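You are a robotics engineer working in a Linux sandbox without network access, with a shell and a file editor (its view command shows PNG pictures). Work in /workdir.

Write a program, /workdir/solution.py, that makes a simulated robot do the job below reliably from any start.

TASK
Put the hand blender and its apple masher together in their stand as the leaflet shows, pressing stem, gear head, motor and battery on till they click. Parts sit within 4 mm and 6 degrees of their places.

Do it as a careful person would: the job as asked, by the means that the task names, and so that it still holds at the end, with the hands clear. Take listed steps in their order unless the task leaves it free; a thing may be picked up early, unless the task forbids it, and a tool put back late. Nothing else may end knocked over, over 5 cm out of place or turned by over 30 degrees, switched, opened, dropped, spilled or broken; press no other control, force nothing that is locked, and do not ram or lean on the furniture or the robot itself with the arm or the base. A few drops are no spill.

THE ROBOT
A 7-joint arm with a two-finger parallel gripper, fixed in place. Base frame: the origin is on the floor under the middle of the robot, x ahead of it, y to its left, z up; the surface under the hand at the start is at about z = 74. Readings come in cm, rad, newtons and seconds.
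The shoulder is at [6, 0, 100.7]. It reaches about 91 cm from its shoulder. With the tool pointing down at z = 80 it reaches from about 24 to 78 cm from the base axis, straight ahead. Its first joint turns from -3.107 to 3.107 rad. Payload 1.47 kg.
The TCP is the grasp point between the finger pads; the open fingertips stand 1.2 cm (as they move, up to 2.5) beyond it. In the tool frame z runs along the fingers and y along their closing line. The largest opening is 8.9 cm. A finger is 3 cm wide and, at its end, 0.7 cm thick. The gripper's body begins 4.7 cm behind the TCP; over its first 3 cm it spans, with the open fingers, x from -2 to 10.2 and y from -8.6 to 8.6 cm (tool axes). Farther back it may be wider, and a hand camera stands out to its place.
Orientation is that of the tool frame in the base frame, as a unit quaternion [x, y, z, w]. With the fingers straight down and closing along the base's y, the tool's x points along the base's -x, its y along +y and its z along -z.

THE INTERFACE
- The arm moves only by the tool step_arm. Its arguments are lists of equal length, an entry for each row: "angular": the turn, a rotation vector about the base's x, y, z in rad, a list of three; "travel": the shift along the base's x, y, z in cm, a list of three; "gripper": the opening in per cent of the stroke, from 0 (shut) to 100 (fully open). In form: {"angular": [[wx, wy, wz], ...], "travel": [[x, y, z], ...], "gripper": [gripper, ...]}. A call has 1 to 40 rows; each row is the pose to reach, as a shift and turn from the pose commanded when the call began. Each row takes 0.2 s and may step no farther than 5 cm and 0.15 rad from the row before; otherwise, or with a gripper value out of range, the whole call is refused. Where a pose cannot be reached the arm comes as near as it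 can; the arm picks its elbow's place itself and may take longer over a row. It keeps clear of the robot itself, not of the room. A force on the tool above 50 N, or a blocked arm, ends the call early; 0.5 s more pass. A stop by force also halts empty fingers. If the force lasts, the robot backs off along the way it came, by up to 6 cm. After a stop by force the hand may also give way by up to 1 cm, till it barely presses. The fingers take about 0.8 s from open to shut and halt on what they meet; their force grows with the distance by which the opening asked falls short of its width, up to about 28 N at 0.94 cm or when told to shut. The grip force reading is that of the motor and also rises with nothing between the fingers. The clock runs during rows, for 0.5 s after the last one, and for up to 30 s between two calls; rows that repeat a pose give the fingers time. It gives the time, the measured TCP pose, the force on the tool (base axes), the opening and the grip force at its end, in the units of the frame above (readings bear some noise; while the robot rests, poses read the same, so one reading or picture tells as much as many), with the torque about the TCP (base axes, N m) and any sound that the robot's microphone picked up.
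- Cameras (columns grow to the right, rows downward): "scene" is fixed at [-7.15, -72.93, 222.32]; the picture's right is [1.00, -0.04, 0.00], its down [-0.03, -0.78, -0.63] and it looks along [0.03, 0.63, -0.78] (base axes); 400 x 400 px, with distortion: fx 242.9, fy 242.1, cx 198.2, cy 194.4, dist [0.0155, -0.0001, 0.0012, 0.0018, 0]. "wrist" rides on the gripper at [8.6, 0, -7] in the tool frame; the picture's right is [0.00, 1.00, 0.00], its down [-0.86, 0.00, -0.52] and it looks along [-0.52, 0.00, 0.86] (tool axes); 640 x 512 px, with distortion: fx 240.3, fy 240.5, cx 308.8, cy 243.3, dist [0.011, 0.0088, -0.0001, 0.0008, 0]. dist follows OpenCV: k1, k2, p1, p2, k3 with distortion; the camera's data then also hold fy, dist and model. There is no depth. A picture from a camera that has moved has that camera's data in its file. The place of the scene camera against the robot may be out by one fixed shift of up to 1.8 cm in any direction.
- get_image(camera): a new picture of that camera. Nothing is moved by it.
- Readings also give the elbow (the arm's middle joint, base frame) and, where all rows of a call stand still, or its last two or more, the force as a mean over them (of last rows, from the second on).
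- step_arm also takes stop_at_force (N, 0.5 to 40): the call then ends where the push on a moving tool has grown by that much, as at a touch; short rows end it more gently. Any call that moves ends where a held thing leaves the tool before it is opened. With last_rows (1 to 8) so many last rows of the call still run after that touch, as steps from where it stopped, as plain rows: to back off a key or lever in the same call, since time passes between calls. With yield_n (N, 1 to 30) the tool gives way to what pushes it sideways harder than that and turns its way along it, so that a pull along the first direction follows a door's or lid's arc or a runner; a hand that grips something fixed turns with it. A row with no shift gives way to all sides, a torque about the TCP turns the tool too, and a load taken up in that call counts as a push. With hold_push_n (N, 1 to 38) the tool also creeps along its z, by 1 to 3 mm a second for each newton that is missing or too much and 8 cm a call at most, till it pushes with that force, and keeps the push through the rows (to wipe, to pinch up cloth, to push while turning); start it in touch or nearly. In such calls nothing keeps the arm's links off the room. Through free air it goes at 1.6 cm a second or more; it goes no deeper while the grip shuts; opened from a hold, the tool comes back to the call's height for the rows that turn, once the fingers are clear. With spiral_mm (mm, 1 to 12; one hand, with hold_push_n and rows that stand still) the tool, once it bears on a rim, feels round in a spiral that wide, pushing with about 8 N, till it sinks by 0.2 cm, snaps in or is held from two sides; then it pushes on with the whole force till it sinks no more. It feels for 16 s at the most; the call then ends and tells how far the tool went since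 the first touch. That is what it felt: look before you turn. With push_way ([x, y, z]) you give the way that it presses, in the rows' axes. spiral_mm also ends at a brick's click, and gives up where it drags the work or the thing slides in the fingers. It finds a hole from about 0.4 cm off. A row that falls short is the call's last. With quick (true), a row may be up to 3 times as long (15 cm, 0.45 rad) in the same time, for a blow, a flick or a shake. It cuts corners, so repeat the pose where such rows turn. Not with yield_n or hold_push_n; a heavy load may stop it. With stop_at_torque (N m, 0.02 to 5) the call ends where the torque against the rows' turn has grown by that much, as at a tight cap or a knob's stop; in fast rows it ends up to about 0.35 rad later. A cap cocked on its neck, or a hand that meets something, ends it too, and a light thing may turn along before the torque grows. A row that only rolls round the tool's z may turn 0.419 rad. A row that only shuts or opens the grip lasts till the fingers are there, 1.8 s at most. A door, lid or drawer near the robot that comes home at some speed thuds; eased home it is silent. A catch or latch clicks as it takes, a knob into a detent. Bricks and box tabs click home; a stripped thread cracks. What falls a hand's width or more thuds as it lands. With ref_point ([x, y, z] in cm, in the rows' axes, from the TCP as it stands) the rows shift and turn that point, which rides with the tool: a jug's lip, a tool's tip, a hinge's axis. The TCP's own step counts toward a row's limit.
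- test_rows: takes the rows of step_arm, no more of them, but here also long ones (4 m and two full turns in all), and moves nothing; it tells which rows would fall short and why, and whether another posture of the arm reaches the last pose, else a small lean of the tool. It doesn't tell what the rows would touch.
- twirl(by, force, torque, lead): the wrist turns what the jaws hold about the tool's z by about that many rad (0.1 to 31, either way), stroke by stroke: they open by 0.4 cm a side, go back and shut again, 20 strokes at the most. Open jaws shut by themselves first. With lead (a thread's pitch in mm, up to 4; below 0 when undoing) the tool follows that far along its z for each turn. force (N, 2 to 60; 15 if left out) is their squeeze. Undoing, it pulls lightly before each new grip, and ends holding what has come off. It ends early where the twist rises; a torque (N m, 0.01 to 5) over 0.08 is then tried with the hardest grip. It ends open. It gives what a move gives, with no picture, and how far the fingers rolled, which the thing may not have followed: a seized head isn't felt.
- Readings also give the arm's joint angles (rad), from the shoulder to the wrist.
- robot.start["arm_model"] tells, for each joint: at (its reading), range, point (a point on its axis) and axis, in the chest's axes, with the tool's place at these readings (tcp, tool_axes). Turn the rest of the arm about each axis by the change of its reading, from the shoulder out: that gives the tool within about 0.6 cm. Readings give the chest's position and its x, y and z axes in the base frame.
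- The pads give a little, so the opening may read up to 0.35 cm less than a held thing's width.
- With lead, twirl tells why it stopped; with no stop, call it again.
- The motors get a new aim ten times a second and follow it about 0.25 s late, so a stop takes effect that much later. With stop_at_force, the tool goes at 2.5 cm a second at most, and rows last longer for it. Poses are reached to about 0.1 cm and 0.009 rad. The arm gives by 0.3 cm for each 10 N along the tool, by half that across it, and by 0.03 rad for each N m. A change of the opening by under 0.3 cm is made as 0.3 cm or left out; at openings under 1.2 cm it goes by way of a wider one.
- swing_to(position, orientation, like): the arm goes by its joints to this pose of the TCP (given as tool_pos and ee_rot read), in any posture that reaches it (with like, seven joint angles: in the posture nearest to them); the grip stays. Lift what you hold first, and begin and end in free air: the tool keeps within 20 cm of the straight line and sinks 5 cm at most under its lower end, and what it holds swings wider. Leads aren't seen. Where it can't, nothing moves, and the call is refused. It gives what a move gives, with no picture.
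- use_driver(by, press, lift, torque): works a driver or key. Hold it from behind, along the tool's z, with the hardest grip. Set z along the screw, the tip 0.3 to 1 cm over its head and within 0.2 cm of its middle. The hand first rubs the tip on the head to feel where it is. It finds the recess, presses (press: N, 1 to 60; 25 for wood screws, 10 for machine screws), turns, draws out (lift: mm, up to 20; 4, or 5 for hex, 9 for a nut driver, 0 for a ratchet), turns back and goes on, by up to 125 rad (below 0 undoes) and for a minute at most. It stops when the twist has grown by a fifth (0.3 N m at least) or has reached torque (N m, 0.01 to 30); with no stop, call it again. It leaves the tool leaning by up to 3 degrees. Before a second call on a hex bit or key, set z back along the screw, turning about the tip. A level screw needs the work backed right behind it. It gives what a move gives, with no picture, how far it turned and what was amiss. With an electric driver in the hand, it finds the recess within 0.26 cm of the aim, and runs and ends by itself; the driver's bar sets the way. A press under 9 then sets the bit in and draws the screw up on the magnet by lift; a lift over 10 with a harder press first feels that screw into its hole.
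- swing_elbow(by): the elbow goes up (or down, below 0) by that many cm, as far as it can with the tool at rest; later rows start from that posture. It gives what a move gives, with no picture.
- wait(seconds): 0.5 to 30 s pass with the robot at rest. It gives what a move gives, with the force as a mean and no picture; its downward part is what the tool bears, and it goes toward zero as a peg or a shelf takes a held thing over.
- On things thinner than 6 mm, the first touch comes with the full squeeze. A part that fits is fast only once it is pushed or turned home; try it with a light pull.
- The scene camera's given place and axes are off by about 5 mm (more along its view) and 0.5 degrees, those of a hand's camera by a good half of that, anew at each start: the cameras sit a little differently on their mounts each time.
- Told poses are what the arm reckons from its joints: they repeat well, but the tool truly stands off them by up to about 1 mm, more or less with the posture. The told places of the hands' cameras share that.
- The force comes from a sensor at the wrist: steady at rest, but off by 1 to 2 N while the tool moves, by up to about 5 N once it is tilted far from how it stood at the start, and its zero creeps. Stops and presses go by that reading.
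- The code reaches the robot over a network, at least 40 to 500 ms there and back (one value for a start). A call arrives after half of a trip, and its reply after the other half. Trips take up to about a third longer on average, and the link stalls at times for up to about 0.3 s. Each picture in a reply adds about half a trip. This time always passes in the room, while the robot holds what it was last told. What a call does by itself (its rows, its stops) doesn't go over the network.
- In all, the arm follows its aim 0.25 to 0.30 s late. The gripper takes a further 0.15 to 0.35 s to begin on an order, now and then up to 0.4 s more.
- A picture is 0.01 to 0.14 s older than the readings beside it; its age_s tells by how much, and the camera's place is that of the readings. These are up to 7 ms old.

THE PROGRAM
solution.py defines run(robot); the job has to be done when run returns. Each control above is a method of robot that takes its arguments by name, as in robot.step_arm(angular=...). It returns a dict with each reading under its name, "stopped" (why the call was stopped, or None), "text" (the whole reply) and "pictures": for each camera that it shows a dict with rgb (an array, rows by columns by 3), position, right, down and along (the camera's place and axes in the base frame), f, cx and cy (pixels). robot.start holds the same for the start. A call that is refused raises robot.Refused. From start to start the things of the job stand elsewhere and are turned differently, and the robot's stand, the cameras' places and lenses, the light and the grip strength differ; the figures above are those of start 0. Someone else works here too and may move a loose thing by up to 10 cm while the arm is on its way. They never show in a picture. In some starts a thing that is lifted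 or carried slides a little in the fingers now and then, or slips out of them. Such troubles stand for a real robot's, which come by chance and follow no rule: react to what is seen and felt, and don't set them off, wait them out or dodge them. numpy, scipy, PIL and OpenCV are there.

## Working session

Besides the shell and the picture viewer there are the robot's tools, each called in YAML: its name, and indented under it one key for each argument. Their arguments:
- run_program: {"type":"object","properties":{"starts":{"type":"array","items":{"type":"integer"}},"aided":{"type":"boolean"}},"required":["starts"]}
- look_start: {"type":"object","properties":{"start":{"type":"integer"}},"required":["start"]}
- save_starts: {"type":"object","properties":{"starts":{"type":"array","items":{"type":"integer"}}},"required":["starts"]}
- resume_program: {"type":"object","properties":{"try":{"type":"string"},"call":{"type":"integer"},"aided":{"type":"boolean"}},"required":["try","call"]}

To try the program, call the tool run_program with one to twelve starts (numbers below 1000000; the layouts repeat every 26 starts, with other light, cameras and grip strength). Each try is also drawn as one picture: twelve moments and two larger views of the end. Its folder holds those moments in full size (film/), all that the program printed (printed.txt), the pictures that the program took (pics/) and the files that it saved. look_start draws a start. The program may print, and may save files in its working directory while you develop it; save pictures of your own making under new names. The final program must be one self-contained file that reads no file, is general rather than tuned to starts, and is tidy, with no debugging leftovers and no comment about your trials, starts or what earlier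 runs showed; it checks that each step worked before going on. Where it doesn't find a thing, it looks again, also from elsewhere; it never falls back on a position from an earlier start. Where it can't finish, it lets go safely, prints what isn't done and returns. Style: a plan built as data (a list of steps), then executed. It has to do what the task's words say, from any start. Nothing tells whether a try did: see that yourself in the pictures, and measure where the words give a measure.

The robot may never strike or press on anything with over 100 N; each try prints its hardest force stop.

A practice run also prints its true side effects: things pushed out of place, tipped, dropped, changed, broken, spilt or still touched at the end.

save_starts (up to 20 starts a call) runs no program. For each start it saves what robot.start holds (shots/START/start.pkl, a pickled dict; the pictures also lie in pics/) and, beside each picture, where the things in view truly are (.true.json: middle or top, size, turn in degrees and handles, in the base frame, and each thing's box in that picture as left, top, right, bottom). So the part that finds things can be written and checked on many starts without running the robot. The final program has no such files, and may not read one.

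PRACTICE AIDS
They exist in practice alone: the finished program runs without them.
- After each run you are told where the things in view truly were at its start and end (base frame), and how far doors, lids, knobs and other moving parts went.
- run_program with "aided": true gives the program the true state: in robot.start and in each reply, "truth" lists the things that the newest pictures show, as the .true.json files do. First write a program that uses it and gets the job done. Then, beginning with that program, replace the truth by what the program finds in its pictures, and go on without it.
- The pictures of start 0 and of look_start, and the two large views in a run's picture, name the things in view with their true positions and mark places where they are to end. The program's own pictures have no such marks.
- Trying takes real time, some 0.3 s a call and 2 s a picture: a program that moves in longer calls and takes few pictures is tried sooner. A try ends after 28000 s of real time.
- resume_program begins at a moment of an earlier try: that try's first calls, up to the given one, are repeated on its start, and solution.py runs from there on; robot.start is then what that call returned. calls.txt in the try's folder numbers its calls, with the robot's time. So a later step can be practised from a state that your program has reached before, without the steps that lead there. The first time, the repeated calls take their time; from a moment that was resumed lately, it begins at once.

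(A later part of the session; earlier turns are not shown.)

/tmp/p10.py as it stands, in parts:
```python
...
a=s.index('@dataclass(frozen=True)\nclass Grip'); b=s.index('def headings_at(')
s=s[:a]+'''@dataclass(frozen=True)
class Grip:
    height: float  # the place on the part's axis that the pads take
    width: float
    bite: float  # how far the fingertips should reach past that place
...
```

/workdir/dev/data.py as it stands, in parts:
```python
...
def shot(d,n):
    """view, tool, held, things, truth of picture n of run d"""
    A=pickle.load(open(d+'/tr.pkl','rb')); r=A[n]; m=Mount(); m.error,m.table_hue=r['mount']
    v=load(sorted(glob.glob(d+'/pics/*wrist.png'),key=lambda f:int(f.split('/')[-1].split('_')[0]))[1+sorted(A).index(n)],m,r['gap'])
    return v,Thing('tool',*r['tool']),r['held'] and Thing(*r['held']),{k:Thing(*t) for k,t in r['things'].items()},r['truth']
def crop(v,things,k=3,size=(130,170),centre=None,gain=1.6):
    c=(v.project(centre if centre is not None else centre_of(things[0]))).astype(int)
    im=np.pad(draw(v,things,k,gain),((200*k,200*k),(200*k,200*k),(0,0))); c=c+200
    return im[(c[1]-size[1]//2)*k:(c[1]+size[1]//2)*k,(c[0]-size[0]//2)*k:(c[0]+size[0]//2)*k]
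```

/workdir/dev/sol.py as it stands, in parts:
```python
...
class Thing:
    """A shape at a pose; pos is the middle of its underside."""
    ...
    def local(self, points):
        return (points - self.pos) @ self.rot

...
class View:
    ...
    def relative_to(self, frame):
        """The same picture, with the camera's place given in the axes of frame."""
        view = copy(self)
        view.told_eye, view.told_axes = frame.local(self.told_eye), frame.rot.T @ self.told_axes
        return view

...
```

run_program:
  starts: [24,25,5,8,9,10,11,13]
  aided: true

```text
start 24: the program ran to its end; ended at 577 s after 236 calls; force stops 0; side effects: none; picture: runs/018_start24/film.png
truly, at the start (base frame, cm): blender stand middle [59.8, 1.1, 75.9], turned -101.0 degrees; mashing cage middle [58.9, -19.7, 75.8], turned 85.0 degrees; mashing paddle middle [47.9, 19.5, 75.7], turned -116.0 degrees; drive rod middle [46.9, -2.1, 78.7], turned 66.0 degrees; blending foot middle [64.6, 18.6, 81.0], turned 35.0 degrees; drive rod middle [44.5, -7.6, 78.7], turned 66.0 degrees; masher stem middle [71.6, -19.7, 79.6], turned 36.0 degrees; gear head middle [77.0, 14.4, 76.6], turned 69.0 degrees; motor unit middle [61.0, 29.0, 80.0], turned -25.0 degrees; battery pack middle [48.8, -18.1, 76.3], turned -113.0 degrees; rod holder middle [45.7, -4.9, 75.6], turned -114.0 degrees
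truly, at the end (base frame, cm): blender stand middle [59.8, 1.1, 75.9], turned -101.0 degrees; mashing cage middle [61.0, 6.3, 77.2], turned -100.0 degrees; blending foot middle [58.7, -4.6, 82.4], turned 14.0 degrees; masher stem middle [61.0, 6.3, 84.1], turned 35.0 degrees; gear head middle [61.0, 6.3, 90.7], turned 23.0 degrees; motor unit middle [58.7, -4.6, 93.9], turned -128.0 degrees; battery pack middle [58.7, -4.6, 101.1], turned 178.0 degrees; rod holder middle [45.7, -4.9, 75.6], turned -114.0 degrees
battery: it slipped out of the fingers
The blender and the masher are assembled.
calls 236 t 576.8

start 25: the program ran to its end; ended at 414 s after 173 calls; force stops 0; side effects: none; picture: runs/018_start25/film.png
truly, at the start (base frame, cm): blender stand middle [51.2, 15.3, 75.9], turned 5.0 degrees; mashing cage middle [48.1, -12.2, 75.8], turned 162.0 degrees; mashing paddle middle [45.6, 30.2, 75.7], turned 159.0 degrees; drive rod middle [44.8, 4.7, 78.7], turned 99.0 degrees; blending foot middle [76.0, 34.9, 81.0], turned 24.0 degrees; drive rod middle [45.7, -1.2, 78.7], turned 99.0 degrees; masher stem middle [60.2, -3.9, 79.6], turned 118.0 degrees; gear head middle [58.9, 29.0, 76.6], turned -52.0 degrees; motor unit middle [67.7, 10.6, 80.0], turned -138.0 degrees; battery pack middle [51.2, -23.1, 76.3], turned 80.0 degrees; rod holder middle [45.2, 1.7, 75.6], turned -81.0 degrees
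truly, at the end (base frame, cm): blender stand middle [51.2, 15.3, 75.9], turned 5.0 degrees; mashing cage middle [46.1, 14.9, 77.2], turned -124.0 degrees; blending foot middle [57.0, 15.9, 82.4], turned 160.0 degrees; masher stem middle [46.1, 14.9, 84.1], turned 108.0 degrees; gear head middle [46.1, 14.9, 90.7], turned -57.0 degrees; motor unit middle [57.0, 15.9, 93.9], turned 5.0 degrees; battery pack middle [57.0, 15.9, 101.1], turned 81.0 degrees; rod holder middle [45.2, 1.7, 75.6], turned -80.0 degrees
The blender and the masher are assembled.
calls 173 t 414.0

start 5: the program ran to its end; ended at 387 s after 161 calls; force stops 0; side effects: none; picture: runs/018_start5/film.png
truly, at the start (base frame, cm): blender stand middle [50.7, -7.6, 75.9], turned 92.0 degrees; mashing cage middle [48.6, -26.4, 75.8], turned 137.0 degrees; mashing paddle middle [47.2, 28.1, 75.7], turned 16.0 degrees; drive rod middle [38.1, 2.5, 78.7], turned 89.0 degrees; blending foot middle [64.4, 6.1, 81.0], turned 55.0 degrees; drive rod middle [38.0, -3.5, 78.7], turned 89.0 degrees; masher stem middle [64.0, -11.7, 79.6], turned 7.0 degrees; gear head middle [60.0, 27.5, 76.6], turned -81.0 degrees; motor unit middle [52.6, 19.3, 80.0], turned -107.0 degrees; battery pack middle [34.5, -15.5, 76.3], turned -10.0 degrees; screw band middle [45.5, 38.3, 75.0], turned 90.0 degrees; screw band middle [36.8, 38.9, 75.0], turned 90.0 degrees; screw band middle [54.2, 38.9, 75.0], turned 90.0 degrees; glass lid middle [46.9, 48.3, 75.4], turned 90.0 degrees; glass lid middle [39.1, 48.3, 75.4], turned 90.0 degrees; lid board middle [50.8, 48.3, 74.4], turned 90.0 degrees
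truly, at the end (base frame, cm): blender stand middle [50.7, -7.6, 75.9], turned 92.0 degrees; mashing cage middle [51.0, -12.8, 77.2], turned 118.0 degrees; blending foot middle [50.5, -1.9, 82.4], turned 48.0 degrees; masher stem middle [51.0, -12.8, 84.1], turned 5.0 degrees; gear head middle [51.0, -12.8, 90.7], turned -98.0 degrees; motor unit middle [50.5, -1.9, 93.9], turned 93.0 degrees; battery pack middle [50.5, -1.9, 101.1], turned -12.0 degrees; rod holder middle [38.0, -0.5, 75.6], turned -91.0 degrees
The blender and the masher are assembled.
calls 161 t 386.9

start 8: the program ran to its end; ended at 391 s after 170 calls; force stops 0; side effects: none; picture: runs/018_start8/film.png
truly, at the start (base frame, cm): blender stand middle [56.4, 0.0, 75.9], turned -83.0 degrees; mashing cage middle [69.0, 7.2, 75.8], turned -4.0 degrees; mashing paddle middle [41.0, 26.6, 75.7], turned 2.0 degrees; drive rod middle [42.8, -5.1, 78.7], turned 99.0 degrees; blending foot middle [60.8, 20.4, 81.0], turned 26.0 degrees; drive rod middle [43.8, -11.1, 78.7], turned 99.0 degrees; masher stem middle [64.2, -23.0, 79.6], turned 175.0 degrees; gear head middle [52.1, 19.4, 76.6], turned 71.0 degrees; motor unit middle [44.6, 8.1, 80.0], turned -15.0 degrees; battery pack middle [46.7, -27.0, 76.3], turned 167.0 degrees; rod holder middle [43.3, -8.1, 75.6], turned -81.0 degrees
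truly, at the end (base frame, cm): blender stand middle [56.4, 0.0, 75.9], turned -83.0 degrees; mashing cage middle [55.8, 5.2, 77.2], turned -122.0 degrees; blending foot middle [57.1, -5.7, 82.4], turned -32.0 degrees; masher stem middle [55.8, 5.2, 84.1], turned 167.0 degrees; gear head middle [55.8, 5.2, 90.7], turned 21.0 degrees; motor unit middle [57.1, -5.7, 93.9], turned -83.0 degrees; battery pack middle [57.1, -5.7, 101.1], turned 176.0 degrees; rod holder middle [43.3, -8.1, 75.6], turned -80.0 degrees
cage: it slipped out of the fingers
paddle: it has moved
paddle: it has moved
The blender and the masher are assembled.
calls 170 t 391.1

start 9: the program ran to its end; ended at 396 s after 171 calls; force stops 0; side effects: none; picture: runs/018_start9/film.png
truly, at the start (base frame, cm): blender stand middle [54.8, -6.7, 75.9], turned 172.0 degrees; mashing cage middle [48.1, -22.5, 75.8], turned 98.0 degrees; mashing paddle middle [46.1, 7.1, 75.7], turned -97.0 degrees; drive rod middle [36.2, -7.5, 78.7], turned 77.0 degrees; blending foot middle [60.3, 6.5, 81.0], turned 47.0 degrees; drive rod middle [34.9, -13.3, 78.7], turned 77.0 degrees; masher stem middle [75.7, -32.6, 79.6], turned -12.0 degrees; gear head middle [35.2, 18.4, 76.6], turned -1.0 degrees; motor unit middle [51.9, 18.1, 80.0], turned 20.0 degrees; battery pack middle [59.5, -28.4, 76.3], turned 91.0 degrees; screw band middle [36.8, 33.9, 75.0], turned 90.0 degrees; screw band middle [45.5, 33.3, 75.0], turned 90.0 degrees; glass lid middle [39.1, 43.3, 75.4], turned 90.0 degrees; screw band middle [54.2, 33.9, 75.0], turned 90.0 degrees; glass lid middle [46.9, 43.3, 75.4], turned 90.0 degrees; lid board middle [50.8, 43.3, 74.4], turned 90.0 degrees
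truly, at the end (base frame, cm): blender stand middle [54.8, -6.7, 75.9], turned 172.0 degrees; mashing cage middle [60.0, -7.5, 77.2], turned 102.0 degrees; blending foot middle [49.1, -5.9, 82.4], turned 89.0 degrees; masher stem middle [60.0, -7.5, 84.1], turned 38.0 degrees; gear head middle [60.0, -7.5, 90.7], turned -4.0 degrees; motor unit middle [49.1, -5.9, 93.9], turned -162.0 degrees; battery pack middle [49.1, -5.9, 101.1], turned 95.0 degrees; rod holder middle [35.5, -10.4, 75.6], turned -103.0 degrees
The blender and the masher are assembled.
calls 171 t 396.2

start 10: the program ran to its end; ended at 1045 s after 434 calls; force stops 0; side effects: none; picture: runs/018_start10/film.png
truly, at the start (base frame, cm): blender stand middle [48.3, 4.4, 75.9], turned -16.0 degrees; mashing cage middle [57.2, -23.5, 75.8], turned 149.0 degrees; mashing paddle middle [44.6, 19.3, 75.7], turned -167.0 degrees; drive rod middle [42.2, -18.1, 78.7], turned 75.0 degrees; blending foot middle [58.8, -10.9, 81.0], turned 170.0 degrees; drive rod middle [40.6, -23.9, 78.7], turned 75.0 degrees; masher stem middle [65.1, -36.5, 79.6], turned 149.0 degrees; gear head middle [65.7, 3.3, 76.6], turned -15.0 degrees; motor unit middle [69.7, -5.8, 80.0], turned 134.0 degrees; battery pack middle [67.2, -18.0, 76.3], turned 89.0 degrees; screw band middle [50.5, 28.3, 75.0], turned 90.0 degrees; screw band middle [41.8, 28.9, 75.0], turned 90.0 degrees; screw band middle [59.2, 28.9, 75.0], turned 90.0 degrees; rod holder middle [41.4, -21.0, 75.6], turned -105.0 degrees; screw band middle [67.9, 28.3, 75.0], turned 90.0 degrees; glass lid middle [44.1, 38.3, 75.4], turned 90.0 degrees
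truly, at the end (base frame, cm): blender stand middle [48.3, 4.4, 75.9], turned -16.0 degrees; mashing cage middle [43.5, 5.8, 77.2], turned 143.0 degrees; blending foot middle [55.8, 9.4, 77.8], turned 167.0 degrees; drive rod middle [57.8, 14.8, 75.9], turned -20.0 degrees; masher stem middle [43.5, 5.8, 84.1], turned 153.0 degrees; gear head middle [43.5, 5.8, 90.7], turned -9.0 degrees; motor unit middle [54.3, -13.3, 80.0], turned -11.0 degrees; battery pack middle [67.2, -18.0, 76.3], turned 89.0 degrees; rod holder middle [41.4, -21.0, 75.6], turned -105.0 degrees
gear head: it slipped out of the fingers
motor: it does not go in
motor: the foot is not where it was
motor: the foot is not where it was
motor: the foot is not where it was
motor: it slipped out of the fingers
motor: it does not go in
motor: the foot is not where it was
motor: the foot is not where it was
motor: the foot is not where it was
motor: the foot is not where it was
motor: the foot is not where it was
motor: the foot is not where it was
motor: it does not go in
motor: the foot is not where it was
motor: the foot is not where it was
motor: it does not go in
motor: the foot is not where it was
The motor could not be put in its place.
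Not done: motor onto foot, battery onto motor
calls 434 t 1044.9

start 11: the program ran to its end; ended at 409 s after 165 calls; force stops 0; side effects: none; picture: runs/018_start11/film.png
truly, at the start (base frame, cm): blender stand middle [49.6, -1.2, 75.9], turned 102.0 degrees; mashing cage middle [44.3, -26.9, 75.8], turned 31.0 degrees; mashing paddle middle [39.2, 18.6, 75.7], turned -39.0 degrees; drive rod middle [34.4, -11.8, 78.7], turned 92.0 degrees; blending foot middle [62.7, 14.8, 81.0], turned -56.0 degrees; drive rod middle [34.6, -17.8, 78.7], turned 92.0 degrees; masher stem middle [68.0, -28.9, 79.6], turned 40.0 degrees; gear head middle [34.2, 1.6, 76.6], turned 114.0 degrees; motor unit middle [51.7, 25.4, 80.0], turned 65.0 degrees; battery pack middle [65.6, -12.9, 76.3], turned -177.0 degrees; rod holder middle [34.5, -14.8, 75.6], turned -88.0 degrees
truly, at the end (base frame, cm): blender stand middle [49.6, -1.2, 75.9], turned 102.0 degrees; mashing cage middle [50.7, -6.3, 77.2], turned 40.0 degrees; blending foot middle [48.4, 4.6, 82.4], turned -12.0 degrees; masher stem middle [50.7, -6.3, 84.1], turned 51.0 degrees; gear head middle [50.7, -6.3, 90.7], turned 117.0 degrees; motor unit middle [48.4, 4.6, 93.9], turned 103.0 degrees; battery pack middle [48.4, 4.6, 101.1], turned -173.0 degrees; rod holder middle [34.5, -14.8, 75.6], turned -88.0 degrees
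The blender and the masher are assembled.
calls 165 t 409.3

start 13: the program ran to its end; ended at 374 s after 181 calls; force stops 0; side effects: none; picture: runs/018_start13/film.png
truly, at the start (base frame, cm): blender stand middle [54.1, -2.4, 75.9], turned 175.0 degrees; mashing cage middle [36.9, -19.6, 75.8], turned -91.0 degrees; mashing paddle middle [37.4, 13.2, 75.7], turned -72.0 degrees; drive rod middle [33.9, -3.6, 78.7], turned 87.0 degrees; blending foot middle [61.4, 9.7, 81.0], turned 72.0 degrees; masher stem middle [59.4, -29.3, 79.6], turned -22.0 degrees; gear head middle [51.4, 24.1, 76.6], turned 12.0 degrees; motor unit middle [64.1, 24.7, 80.0], turned -115.0 degrees; battery pack middle [48.3, -31.4, 76.3], turned -69.0 degrees; screw band middle [45.5, 33.3, 75.0], turned 90.0 degrees; screw band middle [36.8, 33.9, 75.0], turned 90.0 degrees; screw band middle [54.2, 33.9, 75.0], turned 90.0 degrees; glass lid middle [46.9, 43.3, 75.4], turned 90.0 degrees; glass lid middle [39.1, 43.3, 75.4], turned 90.0 degrees; lid board middle [50.8, 43.3, 74.4], turned 90.0 degrees; glass lid middle [54.7, 43.3, 75.4], turned 90.0 degrees
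truly, at the end (base frame, cm): blender stand middle [54.1, -2.4, 75.9], turned 175.0 degrees; mashing cage middle [59.4, -2.9, 77.2], turned -84.0 degrees; blending foot middle [48.3, -2.0, 82.4], turned -35.0 degrees; masher stem middle [59.4, -2.9, 84.1], turned -26.0 degrees; gear head middle [59.4, -2.9, 90.7], turned 22.0 degrees; motor unit middle [48.3, -2.0, 93.9], turned 173.0 degrees; battery pack middle [48.3, -2.0, 101.1], turned -77.0 degrees; rod holder middle [33.7, -6.6, 75.6], turned -93.0 degrees
battery: it has moved
battery: it has moved
The blender and the masher are assembled.
calls 181 t 373.6
```

```bash
cd /workdir && sed -n '/pick SECOND ROD/,$p' runs/018_start10/log.txt | grep -v "^$" | cut -c1-200 | awk '/refit/{c++; if(c>3) next} !/refit/{c=0} {print}' | head -64; for s in 24 9; do sed -n '/pick MOTOR/,/pick BATT/p' runs/018_start$s/log.txt | grep -E "button|choose|line_up|check_hold" | cut -c1-200; done
```

```text
124  270.4 pick SECOND ROD
124  270.4  choose_grasp [ 40.52 -23.95  83.83  32.25   0.  ] h 7.85 o 3.4 seat True q [-0.05  0.04  0.12  2.03 -0.    1.07 -0.49] [2.9s]
126  277.4  refit holder v1 q 0.74 [ 41.35 -20.96  73.99] d [0.05 0.09 0.  ] err [-0.05  0.04 -0.01] tilt 0.0/0 
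126  277.4  refit second rod v1 q 0.48 [ 40.6  -23.89  74.49] d [ 0.02 -0.02  0.  ] err [-0.    0.01 -0.01] tilt 0.0/0 
126  277.4  refit second rod v1 q 0.48 [ 40.6  -23.89  74.49] d [-0.43 -0.02  0.  ] err [-0.    0.01 -0.01] tilt 0.0/0 
129  283.0  . step_ {'stop_at_force': 4.0} [40.56, -23.9, 83.85] F [-0.1, -0.2, 0.3] gap 3.4  
130  284.5  set_fingers 0.0 -> 1.36 F [0.0, -0.3, 0.3] 
130  284.5 insert SECOND ROD
132  288.9   check_hold  q 0.58 [0.03 0.   9.36] -0.1 | fit q 0.80 d [-0.01  0.09 -0.  ] -0.1 | err [-0.09 -0.01  0.03] tilt 0.4/0 
132  288.9   refit foot v1 q 0.83 [53.79  2.79 75.44] d [-0.03 -0.02 -0.  ] err [-0.01 -0.11  0.04] tilt 0.0/0 
134  291.6   check_hold  q 0.58 [0.03 0.   9.36] -0.1 | fit q 0.70 d [ 0.04  0.07 -0.04] -0.4 | err [-0.01 -0.04 -0.08] tilt 0.4/0 
134  291.6  line_up [53.79  2.79 99.68 31.37 -0.12] rel 0.6 q [-0.02  0.02  0.08  1.94 -0.01  1.2  -0.48] [1.1s]
135  296.5  . step_ {'stop_at_force': 4.0} [53.83, 2.85, 92.36] F [0.1, -0.4, -0.1] gap 1.36  
138  299.3  refit second rod v1 q 0.68 [53.92  2.84 82.39] d [ 0.1   0.05 -0.  ] err [ 0.02 -0.06  0.09] tilt 0.0/0 
138  299.3 pick MOTOR
140  304.4   refit motor v1 q 0.64 [69.6  -5.88 74.05] d [-0.02 -0.02 -0.  ] err [-0.1  -0.09  0.05] tilt 0.0/0 yaw -12/134.0 
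142  308.1   refit motor v1 q 0.69 [69.63 -5.88 74.05] d [0.02 0.01 0.  ] err [-0.07 -0.08  0.05] tilt 0.0/0 yaw -12/134.0 
142  308.1  look_for_button True err [-0.07 -0.08  0.05] tilt 0.0/0 yaw 133/134.0 [0.8s]
142  308.1  choose_grasp [69.63 -5.88 83.94 76.72  0.  ] h 9.3 o 6.8 seat True q [-0.07  0.63  0.05  1.29 -0.03  1.22 -1.49] [1.0s]
144  311.8  refit motor v1 q 0.50 [69.68 -5.85 74.05] d [0.05 0.03 0.  ] err [-0.02 -0.05  0.05] tilt 0.0/0 yaw 133/134.0 
144  311.8  refit motor v1 q 0.22 [70.25 -6.06 74.05] d [ 0.17 -0.18  0.  ] err [ 0.55 -0.26  0.05] tilt 0.0/0 yaw 133/134.0 
144  311.8  refit motor v1 q 0.43 [69.71 -5.75 74.05] d [-0.14 -0.27 -0.  ] err [0.01 0.04 0.05] tilt 0.0/0 yaw 133/134.0 
144  311.8  find motor v1 q 0.50 [69.68 -5.85 74.05] ax [ 0. -0.  1.] err [-0.02 -0.05  0.05] tilt 0.0/0 yaw 133/134.0 
146  314.9  refit motor v1 q 0.66 [69.63 -5.86 74.05] d [-0.05 -0.02  0.  ] err [-0.07 -0.07  0.05] tilt 0.0/0 yaw 133/134.0 
146  314.9  refit motor v2 q 0.64 [69.64 -5.85 74.05] d [-0.04 -0.01  0.  ] err [-0.06 -0.06  0.05] tilt 0.0/0 yaw 133/134.0 
147  318.5  . step_ {'stop_at_force': 4.0} [69.63, -5.86, 83.91] F [0.3, -0.4, 0.5] gap 6.76  
148  320.6  set_fingers 0.0 -> 4.8 F [0.3, -0.5, 0.7] 
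148  320.6 insert MOTOR
150  327.1   check_hold SLID q 0.39 [-2.9  -0.06  9.81] 24.0 | fit q 0.41 d [ 0.01  0.   -0.04] 24.0 | err [0.26 0.18 2.  ] tilt 23.8/5 yaw -15/-8.0 [1.1s]
150  327.1   refit foot v1 q 0.83 [53.78  2.74 75.44] d [-0.02 -0.05  0.  ] err [-0.02 -0.16  0.04] tilt 0.0/0 
152  330.9   check_hold  q 0.33 [-2.9  -0.06  9.81] 24.0 | fit q 0.36 d [-0.02 -0.   -0.01] 24.2 | err [0.05 0.59 1.27] tilt 0.5/22 yaw -16/-7.0 [0.9s]
152  330.9   refit foot v1 q 0.55 [53.73  2.82 75.44] d [-0.04  0.07  0.  ] err [-0.07 -0.08  0.04] tilt 0.0/0 
152  330.9   refit foot v1 q 0.55 [53.73  2.84 75.44] d [-0.5   0.09  0.  ] err [-0.07 -0.06  0.04] tilt 0.0/0 
152  330.9   refit foot v1 q 0.47 [53.82  3.17 75.44] d [-0.18  0.03  0.  ] err [0.02 0.27 0.04] tilt 0.0/0 
154  334.4   check_hold  q 0.33 [-2.9  -0.06  9.81] 24.0 | fit q 0.38 d [-0.06 -0.03 -0.01] 24.4 | err [0.12 0.61 1.22] tilt 0.4/22 yaw -16/-7.0 [0.8s]
154  334.4  line_up [ 53.2    3.97 101.75 -71.55  23.95] rel 0.0 q [ 0.31 -0.04 -0.04  2.   -0.45  1.21  1.69] [4.0s]
155  336.9  . step_ {'stop_at_force': 4.0} [53.32, 4.1, 101.22] F [-0.2, -0.2, -2.8] gap 4.84 row 5: the force on the tool changed by as much a 
156  339.4  . step_ {'hold_push_n': 18} [53.3, 4.17, 99.18] F [-0.3, -0.7, -2.5] gap 4.8  
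157  342.0  . step_ {'hold_push_n': 28} [53.32, 4.12, 93.24] F [-0.2, -0.3, -2.8] gap 4.8  
158  344.6  . step_ {'hold_push_n': 36} [53.34, 4.03, 87.46] F [0.2, -2.9, 2.6] gap 4.8  
159  348.4  !! it does not go in
159  348.4 insert MOTOR
161  350.5   check_hold SLID q 0.54 [ 3.35  0.27 10.78] -19.5 | fit q 0.65 d [-0.01  0.01 -0.01] -19.7 | err [-0.11 -0.04  0.4 ] tilt 43.6/45 yaw -12/-3.0 [0.8s]
161  350.5   refit foot v1 q 0.00 [53.73  2.83 75.44] d [0. 0. 0.] err [-2.27 -6.77  4.84] tilt 0.0/110 
161  350.5   refit foot v1 q 0.00 [54.18  2.83 75.44] d [0. 0. 0.] err [-1.82 -6.77  4.84] tilt 0.0/110 
161  350.5   refit foot v1 q 0.00 [53.95  3.22 75.44] d [0. 0. 0.] err [-2.05 -6.38  4.84] tilt 0.0/110 
161  350.5   find stand v1 q 0.54 [48.09  4.3  74.03] ax [-0.  0.  1.] err [-0.21 -0.1   0.03] tilt 0.0/0 yaw -16/-16.0 
161  350.5   refit foot v1 q 0.00 [53.55  2.74 75.44] d [0. 0. 0.] err [-2.45 -6.86  4.84] tilt 0.0/110 
161  350.5   refit foot v1 q 0.00 [54.    2.74 75.44] d [0. 0. 0.] err [-2.   -6.86  4.84] tilt 0.0/110 
161  350.5   refit foot v1 q 0.00 [53.78  3.13 75.44] d [0. 0. 0.] err [-2.22 -6.47  4.84] tilt 0.0/110 
161  350.5   seek stand
167  364.5     refit stand v3 q 0.50 [48.34  4.39 74.03] d [ 0.25  0.09 -0.  ] err [ 0.04 -0.01  0.03] tilt 0.0/0 yaw -16/-16.0 
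167  364.5    find stand v3 q 0.51 [48.34  4.39 74.03] ax [-0.  0.  1.] err [ 0.04 -0.01  0.03] tilt 0.0/0 yaw -16/-16.0 [1.2s]
167  364.5  !! the foot is not where it was
167  364.5 insert MOTOR
169  373.3   check_hold  q 0.38 [ 3.35  0.27 10.78] -19.5 | fit q 0.61 d [-0.13  0.05 -0.02] -19.2 | err [ 0.12 -0.32  0.35] tilt 1.2/2 yaw -16/-6.0 
169  373.3   refit foot v1 q 0.28 [53.86  2.58 75.44] d [ 0.06 -0.21 -0.  ] err [-2.14 -7.02  4.84] tilt 0.0/110 
169  373.3   refit foot v1 q 0.19 [54.38  3.01 75.44] d [ 0.14  0.22 -0.  ] err [-1.62 -6.59  4.84] tilt 0.0/110 
169  373.3   refit foot v1 q 0.20 [54.15  3.29 75.44] d [0.13 0.12 0.  ] err [-1.85 -6.31  4.84] tilt 0.0/110 
169  373.3   find stand v1 q 0.50 [48.33  4.27 74.03] ax [-0.  0.  1.] err [ 0.03 -0.13  0.03] tilt 0.0/0 yaw -16/-16.0 
169  373.3   refit foot v1 q 0.31 [53.85  2.57 75.44] d [ 0.07 -0.1  -0.  ] err [-2.15 -7.03  4.84] tilt 0.0/110 
169  373.3   refit foot v1 q 0.31 [53.92  2.51 75.44] d [-0.32 -0.17  0.  ] err [-2.08 -7.09  4.84] tilt 0.0/110 
169  373.3   refit foot v1 q 0.21 [53.88  3.06 75.44] d [-0.13 -0.   -0.  ] err [-2.12 -6.54  4.84] tilt 0.0/110 
169  373.3   seek stand
135  314.7  look_for_button True err [-0.06  0.14  0.01] tilt 0.0/0 yaw -25/-25.0 
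135  314.7  choose_grasp [60.94 29.14 83.9  34.94  0.  ] h 9.3 o 6.8 seat True q [ 0.83  0.47 -0.46  1.59  0.22  1.12  2.45] [0.9s]
143  338.2   check_hold  q 0.57 [0.04 0.   9.87] -0.4 | fit q 0.63 d [-0.09 -0.02  0.08] -0.2 | err [-0.05 -0.02  0.09] tilt 0.3/0 yaw -103/-128.0 
145  341.7   check_hold  q 0.44 [0.04 0.   9.87] -0.4 | fit q 0.57 d [-0.13 -0.02  0.07] 0.1 | err [-0.    0.03  0.1 ] tilt 0.3/0 yaw -103/-127.0 [0.5s]
145  341.7  line_up [ 58.69  -4.5  101.47 -67.76  -0.36] rel 0.0 q [ 0.32  0.19 -0.46  1.69  0.1   1.28  1.03] [1.3s]
137  318.3  look_for_button True err [-0.1  -0.    0.02] tilt 0.0/0 yaw 19/20.0 [1.8s]
137  318.3  choose_grasp [ 51.8   18.1   83.91 -61.44   0.  ] h 9.3 o 6.8 seat True q [-0.01  0.13  0.32  2.03 -0.05  0.99  1.52] [1.0s]
145  340.1   check_hold  q 0.25 [ 0.06 -0.    9.91] -0.2 | fit q 0.64 d [-0.14 -0.13  0.  ] 0.3 | err [-0.01  0.07  0.04] tilt 0.4/0 yaw 171/-163.0 [0.6s]
147  343.6   check_hold  q 0.41 [ 0.06 -0.    9.91] -0.2 | fit q 0.66 d [-0.12 -0.1   0.02] 0.3 | err [-0.03  0.09  0.04] tilt 0.4/0 yaw 172/-162.0 [0.6s]
147  343.6  line_up [ 49.06  -6.02 101.55 116.05  -0.19] rel 0.0 q [-0.38 -0.15  0.23  2.07  0.03  1.22 -2.19] [1.7s]
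```

View /workdir/runs/018_start10/film.png

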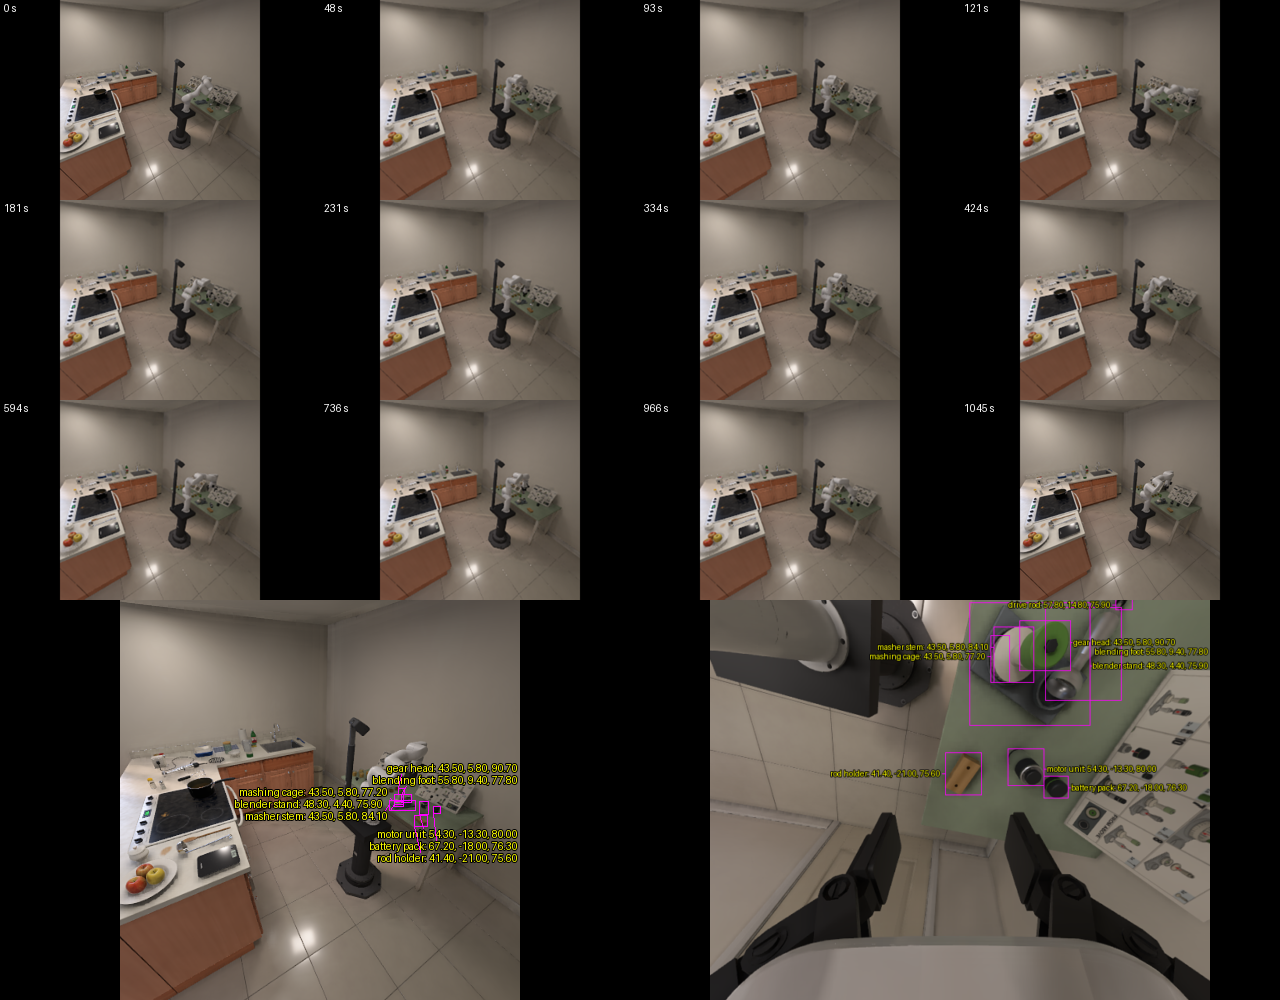

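```bash
cd /workdir && cat > /tmp/v.py <<'E'
exec(open('/workdir/dev/data.py').read())
d='runs/018_start10'
ims=[]
for d,n in ((d,150),(d,154),('runs/018_start9',145),('runs/018_start24',145)):
    v,tool,held,things,truth=shot(d,n)
    t=[t for t in truth if t['name']=='motor unit'][0]; print(t, tool.local(np.array(t['centre'])))
    V=v.relative_to(tool)
    nominal=Thing('motor',np.array([0,0,9.87]),np.diag([1.,-1,-1]))
    ims.append(np.vstack([crop(V,[x],2,(160,200),centre=np.array([0,0,2.]),gain=1.8) for x in (nominal,held)]))
Image.fromarray(np.hstack(ims)).save('/tmp/a.png')
E
python3 /tmp/v.py; grep -h SLID runs/*/log.txt | cut -c1-170
```

```text
{'name': 'motor unit', 'centre': [50.9, 11.2, 97.1], 'size': [4.8, 4.8, 12.0], 'yaw': -8.0, 'tilt': 5, 'foot_top_z': [90.9, 103.3]} [-0.326  0.3    5.617]
{'name': 'motor unit', 'centre': [53.5, 2.1, 96.5], 'size': [4.8, 4.8, 12.0], 'yaw': -7.0, 'tilt': 22, 'foot_top_z': [89.8, 103.1]} [-0.415  0.292  5.558]
{'name': 'motor unit', 'centre': [52.8, -13.7, 98.8], 'size': [4.8, 4.8, 12.0], 'yaw': -163.0, 'tilt': 0, 'foot_top_z': [92.8, 104.8]} [-0.034 -0.025  3.95 ]
{'name': 'motor unit', 'centre': [58.7, -4.5, 97.5], 'size': [4.8, 4.8, 12.0], 'yaw': -127.0, 'tilt': 0, 'foot_top_z': [91.5, 103.5]} [0.035 0.008 3.97 ]
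 51  116.9   check_hold SLID q 0.48 [-0.08  0.01  4.3 ] 0.4 | fit q 0.48 d [ 0.02  0.   -0.  ] 0.2 | err [ 0.04 -0.09  0.  ] tilt 0.9/1 yaw 158/-82.0 [0.6s]
 58  126.6   check_hold SLID q 0.50 [-1.03  0.04  5.46] -38.9 | fit q 0.27 d [-0.22  0.    0.18] -39.4 | err [-0.51 -0.91 -1.1 ] tilt 39.4/1 yaw 156/-83.0 [0.6s]
 62  135.0  check_hold SLID q 0.43 [-0.89  0.05  4.76] 4.9 | fit q 0.43 d [ 0.09  0.   -0.03] 4.0 | err [ 0.9  -0.94  0.15] tilt 14.0/9 yaw -132/-12.0 [0.6s]
 64  138.4  check_hold SLID q 0.51 [-0.72  0.06  5.09] -3.0 | fit q 0.53 d [-0.04  0.    0.07] -3.8 | err [ 0.51 -0.21 -0.51] tilt 8.2/5 yaw -117/3.0 [0.6s]
 66  141.7  check_hold SLID q 0.56 [-0.19  0.08  4.41] 1.4 | fit q 0.56 d [ 0.09  0.   -0.06] 1.0 | err [ 0.34 -0.19  0.05] tilt 4.4/3 yaw -132/-12.0 [0.6s]
135  282.6   check_hold SLID q 0.72 [-0.24  0.    9.64] -0.8 | fit q 0.72 d [-0.01  0.    0.02] -0.8 | err [-0.09 -0.08 -0.29] tilt 1.1/0 [0.6s]
179  362.8   check_hold SLID q 0.53 [ 0.21 -0.   12.4 ] -0.9 | fit q 0.54 d [ 0. -0.  0.] -0.9 | err [ 0.25 -0.1   0.14] tilt 1.1/1 [0.7s]
201  402.4   check_hold SLID q 0.46 [-0.35 -0.01  9.66] -0.7 | fit q 0.48 d [-0.   -0.01  0.01] -0.7 | err [-0.22  0.25 -0.27] tilt 0.9/0 [0.8s]
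203  405.7   check_hold SLID q 0.59 [-0.78 -0.   10.47] 5.0 | fit q 0.60 d [ 0.08 -0.   -0.15] 5.3 | err [-0.19  0.25 -1.08] tilt 5.8/1 [0.7s]
217  441.9   check_hold SLID q 0.53 [-0.25 -0.05  9.79] -3.0 | fit q 0.59 d [ 0.1  -0.   -0.19] -2.2 | err [-0.23  0.44 -0.39] tilt 8.1/6 [0.7s]
231  477.6  check_hold SLID q 0.50 [-0.32 -0.05  9.44] -1.0 | fit q 0.50 d [-0.    0.    0.01] -1.0 | err [-0.14  0.25 -0.19] tilt 2.3/4 [0.8s]
235  483.7  check_hold SLID q 0.50 [-1.17 -0.07 10.53] 6.0 | fit q 0.55 d [ 0.42 -0.   -0.35] 5.4 | err [-0.47  0.64 -1.2 ] tilt 9.3/4 [0.7s]
239  489.9  check_hold SLID q 0.56 [-0.67 -0.07 10.04] 5.7 | fit q 0.55 d [ 0.06  0.   -0.11] 6.0 | err [-0.05  0.26 -0.71] tilt 8.7/4 [0.5s]
 56  129.8   check_hold SLID q 0.53 [-0.4  -0.01  4.4 ] 0.3 | fit q 0.53 d [ 0.1  -0.   -0.11] 0.8 | err [-0.32 -0.16 -0.23] tilt 0.4/1 yaw -78/42.0 [0.6s]
101  206.0   check_hold SLID q 0.58 [-0.22 -0.    9.56] -0.6 | fit q 0.58 d [-0.02 -0.    0.03] -0.7 | err [-0.19 -0.2  -0.25] tilt 0.5/0 
165  317.5   check_hold SLID q 0.50 [-0.71  0.02 10.62] 4.6 | fit q 0.51 d [ 0.12  0.   -0.23] 5.1 | err [-0.27  0.25 -1.25] tilt 4.6/0 [0.8s]
179  353.6   check_hold SLID q 0.57 [-0.67  0.02 10.17] 5.7 | fit q 0.56 d [ 0.09  0.   -0.17] 6.0 | err [-0.11  0.13 -0.88] tilt 1.5/4 [0.5s]
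186  363.2   check_hold SLID q 0.55 [-0.24  0.06  9.45] -0.3 | fit q 0.56 d [ 0.03 -0.   -0.06] -0.1 | err [-0.25  0.14 -0.12] tilt 5.9/5 [0.7s]
 75  170.6   check_hold SLID q 0.63 [0.35 0.   9.29] -2.7 | fit q 0.63 d [ 0.01  0.   -0.03] -2.8 | err [ 0.05 -0.22  0.06] tilt 3.5/1 [0.5s]
 77  173.8   check_hold SLID q 0.66 [-0.15 -0.    9.32] 0.9 | fit q 0.66 d [-0.01 -0.    0.02] 1.0 | err [-0.03 -0.02  0.14] tilt 3.7/3 [0.5s]
 95  210.1   check_hold SLID q 0.56 [ 0.04 -0.    3.96] -0.9 | fit q 0.58 d [-0.03 -0.    0.01] -0.8 | err [-0.   -0.06 -0.05] tilt 0.5/0 [0.6s]
145  318.2   check_hold SLID q 0.49 [ 0.01 -0.02 10.  ] -0.0 | fit q 0.54 d [-0.   -0.02  0.01] -0.1 | err [-0.03 -0.    0.03] tilt 0.2/0 yaw -85/-79.0 [0.8s]
 76  177.3   check_hold SLID q 0.58 [-1.7  -0.05  9.21] 13.0 | fit q 0.57 d [ 0.   -0.01  0.  ] 12.9 | err [ 0.13  0.09 -0.03] tilt 2.4/0 [0.6s]
 80  183.8   check_hold SLID q 0.57 [-1.35 -0.06  9.27] 10.3 | fit q 0.60 d [ 0.01  0.   -0.01] 10.2 | err [0.19 0.24 0.07] tilt 3.1/2 [0.5s]
 84  190.2   check_hold SLID q 0.55 [-1.01 -0.08  9.33] 7.9 | fit q 0.55 d [-0.    0.    0.01] 7.8 | err [0.47 0.32 0.1 ] tilt 2.5/5 [0.7s]
 86  193.5   check_hold SLID q 0.71 [-2.04 -0.06  9.09] 15.4 | fit q 0.71 d [-0.  0.  0.] 15.3 | err [0.01 0.04 0.06] tilt 7.5/7 [0.7s]
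108  271.8   check_hold SLID q 0.47 [ 0.33 -0.03 12.61] -1.5 | fit q 0.53 d [-0.04 -0.03 -0.01] -1.3 | err [ 0.05  0.12 -0.03] tilt 1.2/1 [0.7s]
141  353.5   check_hold SLID q 0.48 [0.31 0.02 9.88] -2.2 | fit q 0.50 d [-0.01  0.02 -0.  ] -2.1 | err [ 0.15 -0.1   0.07] tilt 2.0/0 yaw 95/96.0 [0.8s]
145  360.7   check_hold SLID q 0.63 [-0.05  0.03  9.91] 0.3 | fit q 0.63 d [ 0.01  0.   -0.01] 0.4 | err [ 0.01 -0.04  0.14] tilt 2.4/2 yaw 96/96.0 [0.6s]
147  364.1   check_hold SLID q 0.53 [0.31 0.04 9.84] -2.0 | fit q 0.54 d [-0.    0.01  0.01] -2.1 | err [ 0.1  -0.07  0.05] tilt 2.2/0 yaw 95/96.0 [0.8s]
151  371.6   check_hold SLID q 0.63 [-0.01  0.03  9.87] 0.2 | fit q 0.62 d [ 0.   -0.01 -0.01] 0.3 | err [ 0.04 -0.1   0.19] tilt 2.5/3 yaw 97/96.0 [0.6s]
107  248.1   check_hold SLID q 0.48 [-3.21  0.08 12.21] 15.2 | fit q 0.51 d [-0.01 -0.05  0.05] 15.0 | err [ 0.03 -0.03 -0.03] tilt 0.4/0 [0.7s]
104  235.3   check_hold SLID q 0.48 [ 0.1  -0.01  4.15] -0.4 | fit q 0.50 d [-0.   -0.01  0.01] -0.4 | err [ 0.01  0.1  -0.01] tilt 0.8/0 [0.7s]
106  238.3   check_hold SLID q 0.58 [ 0.02 -0.02  4.04] 0.1 | fit q 0.59 d [-0.01 -0.01  0.01] 0.1 | err [-0.15  0.09 -0.07] tilt 0.7/1 [0.6s]
124  274.4   check_hold SLID q 0.50 [ 0.18 -0.   12.65] -0.7 | fit q 0.54 d [-0.    0.   -0.01] -0.7 | err [-0.09  0.2  -0.05] tilt 0.6/1 [0.7s]
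134  307.9   check_hold SLID q 0.60 [-0.25 -0.01 12.5 ] 1.4 | fit q 0.62 d [ 0.01 -0.   -0.02] 1.5 | err [-0.13  0.26  0.13] tilt 2.4/3 [0.6s]
173  391.3   check_hold SLID q 0.63 [ 0.14 -0.01  9.94] -0.4 | fit q 0.65 d [ 0.   -0.01 -0.01] -0.3 | err [-0.06  0.09 -0.02] tilt 0.6/0 yaw 159/158.0 
 32   92.4   check_hold SLID q 0.74 [-0.08 -0.07  3.58] 0.4 | fit q 0.74 d [-0.01 -0.    0.01] 0.5 | err [0.03 0.06 0.11] tilt 0.2/0 
 89  238.3   check_hold SLID q 0.62 [-0.04 -0.01  4.27] -0.4 | fit q 0.62 d [-0.   -0.    0.01] -0.4 | err [-0.04  0.1  -0.06] tilt 0.4/0 
156  329.6   check_hold SLID q 0.38 [ 0.44 -0.07 11.68] -2.2 | fit q 0.44 d [ 0.13 -0.07 -0.02] -2.8 | err [ 0.13 -0.21  0.14] tilt 2.1/5 yaw -152/-153.0 [0.8s]
112  261.3   check_hold SLID q 0.63 [ 0.08 -0.1  12.77] -0.4 | fit q 0.63 d [-0. -0. -0.] -0.4 | err [ 0.06  0.15 -0.08] tilt 0.4/0 [0.5s]
116  270.5   check_hold SLID q 0.63 [ 0.08  0.05 12.55] -0.4 | fit q 0.63 d [-0.    0.01  0.  ] -0.4 | err [ 0.02  0.12 -0.06] tilt 0.1/0 
 67  200.0  check_hold SLID q 0.65 [2.12 0.06 2.89] -41.0 | fit q 0.67 d [ 0.02  0.03 -0.02] -41.0 | err [-0.06  0.02  0.17] tilt 1.2/180 
 69  203.9  check_hold SLID q 0.82 [2.34 0.05 3.02] -42.2 | fit q 0.82 d [ 0.01  0.01 -0.01] -42.2 | err [-0.09 -0.02 -0.15] tilt 1.3/179 
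 66  167.8   check_hold SLID q 0.39 [-0.2   0.01  4.12] 4.5 | fit q 0.39 d [ 0.01  0.01 -0.02] 4.4 | err [0.03 0.13 0.21] tilt 4.6/0 yaw -9/-12.0 [0.8s]
304  722.0  check_hold SLID q 0.39 [-3.65 -0.13  2.13] 69.2 | fit q 0.37 d [-0.    0.02 -0.  ] 69.2 | err [ 0.17  0.85 -0.11] tilt 89.4/90 
306  727.6  check_hold SLID q 0.44 [-2.85  0.06  1.71] 69.1 | fit q 0.43 d [-0.01  0.01  0.01] 69.0 | err [-0.09  0.06  0.07] tilt 0.6/1 
210  525.2   check_hold SLID q 0.75 [ 0.   -0.03  9.59] 0.4 | fit q 0.75 d [-0. -0.  0.] 0.4 | err [0.08 0.09 0.33] tilt 0.6/0 yaw -82/-82.0 
555 1375.7   check_hold SLID q 0.56 [-8.15 -0.02  2.25] 87.5 | fit q 0.56 d [ 0. -0.  0.] 87.5 | err [ 0.03  0.04 -0.08] tilt 0.5/1 
 98  235.7  check_hold SLID q 0.19 [0.44 0.   0.66] -112.9 | fit q 0.19 d [ 0.01  0.   -0.  ] -112.9 | err [ 0.05 -0.29 -0.04] tilt 103.1/103 
150  327.1   check_hold SLID q 0.39 [-2.9  -0.06  9.81] 24.0 | fit q 0.41 d [ 0.01  0.   -0.04] 24.0 | err [0.26 0.18 2.  ] tilt 23.8/5 yaw -15/-8.0 [1.1s]
161  350.5   check_hold SLID q 0.54 [ 3.35  0.27 10.78] -19.5 | fit q 0.65 d [-0.01  0.01 -0.01] -19.7 | err [-0.11 -0.04  0.4 ] tilt 43.6/45 yaw -12/-3.0 [0.8s]
177  396.2   check_hold SLID q 0.72 [ 1.88 -0.   11.36] -11.2 | fit q 0.72 d [ 0.   -0.   -0.01] -11.2 | err [ 0.05 -0.24  0.72] tilt 8.2/8 yaw -11/-4.0 [0.9s]
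197  444.5   check_hold SLID q 0.60 [ 1.6   0.01 11.67] -9.9 | fit q 0.61 d [-0.07  0.    0.03] -9.7 | err [ 0.01 -0.24  0.21] tilt 1.1/3 yaw -17/-9.0 [0.5s]
301  708.3   check_hold SLID q 0.34 [-0.05  0.04  8.98] 0.6 | fit q 0.36 d [-0.08  0.01 -0.03] 1.1 | err [-0.05 -0.14 -1.06] tilt 1.1/1 yaw -16/-120.0 [0.9s]
309  731.7   check_hold SLID q 0.54 [-0.12  0.06  7.99] 1.0 | fit q 0.54 d [-0.01  0.01  0.  ] 1.0 | err [ 0.03 -0.11 -0.02] tilt 0.5/0 yaw -16/-120.0 [0.5s]
359  865.1   check_hold SLID q 0.47 [-0.21  0.07  7.45] 1.5 | fit q 0.46 d [-0.05  0.    0.01] 1.7 | err [-0.02 -0.16  0.14] tilt 0.9/3 yaw -15/-120.0 
399  960.7  check_hold SLID q 0.41 [-0.26  0.03  6.84] 1.8 | fit q 0.41 d [-0. -0.  0.] 1.8 | err [ 0.03 -0.18  0.63] tilt 0.4/2 yaw -34/-138.0 [0.5s]
147  309.6   check_hold SLID q 0.69 [-0.05 -0.02  9.6 ] 0.3 | fit q 0.69 d [ 0.01  0.   -0.02] 0.3 | err [-0.07  0.09  0.31] tilt 0.3/0 yaw 175/172.0 
 32   98.1   check_hold SLID q 0.57 [-0.08  0.03  3.18] -0.7 | fit q 0.65 d [-0.09  0.01  0.05] -0.3 | err [-0.02 -0.01  0.13] tilt 0.6/0 
111  263.5   check_hold SLID q 0.76 [-0.11 -0.02 13.27] 0.3 | fit q 0.76 d [-0.  0.  0.] 0.3 | err [ 0.01  0.06 -0.08] tilt 0.3/0 [0.6s]
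 32   95.7   check_hold SLID q 0.46 [0.09 0.   3.57] -1.2 | fit q 0.46 d [ 0.04 -0.02 -0.02] -1.4 | err [ 0.01 -0.07 -0.26] tilt 0.9/0 
```

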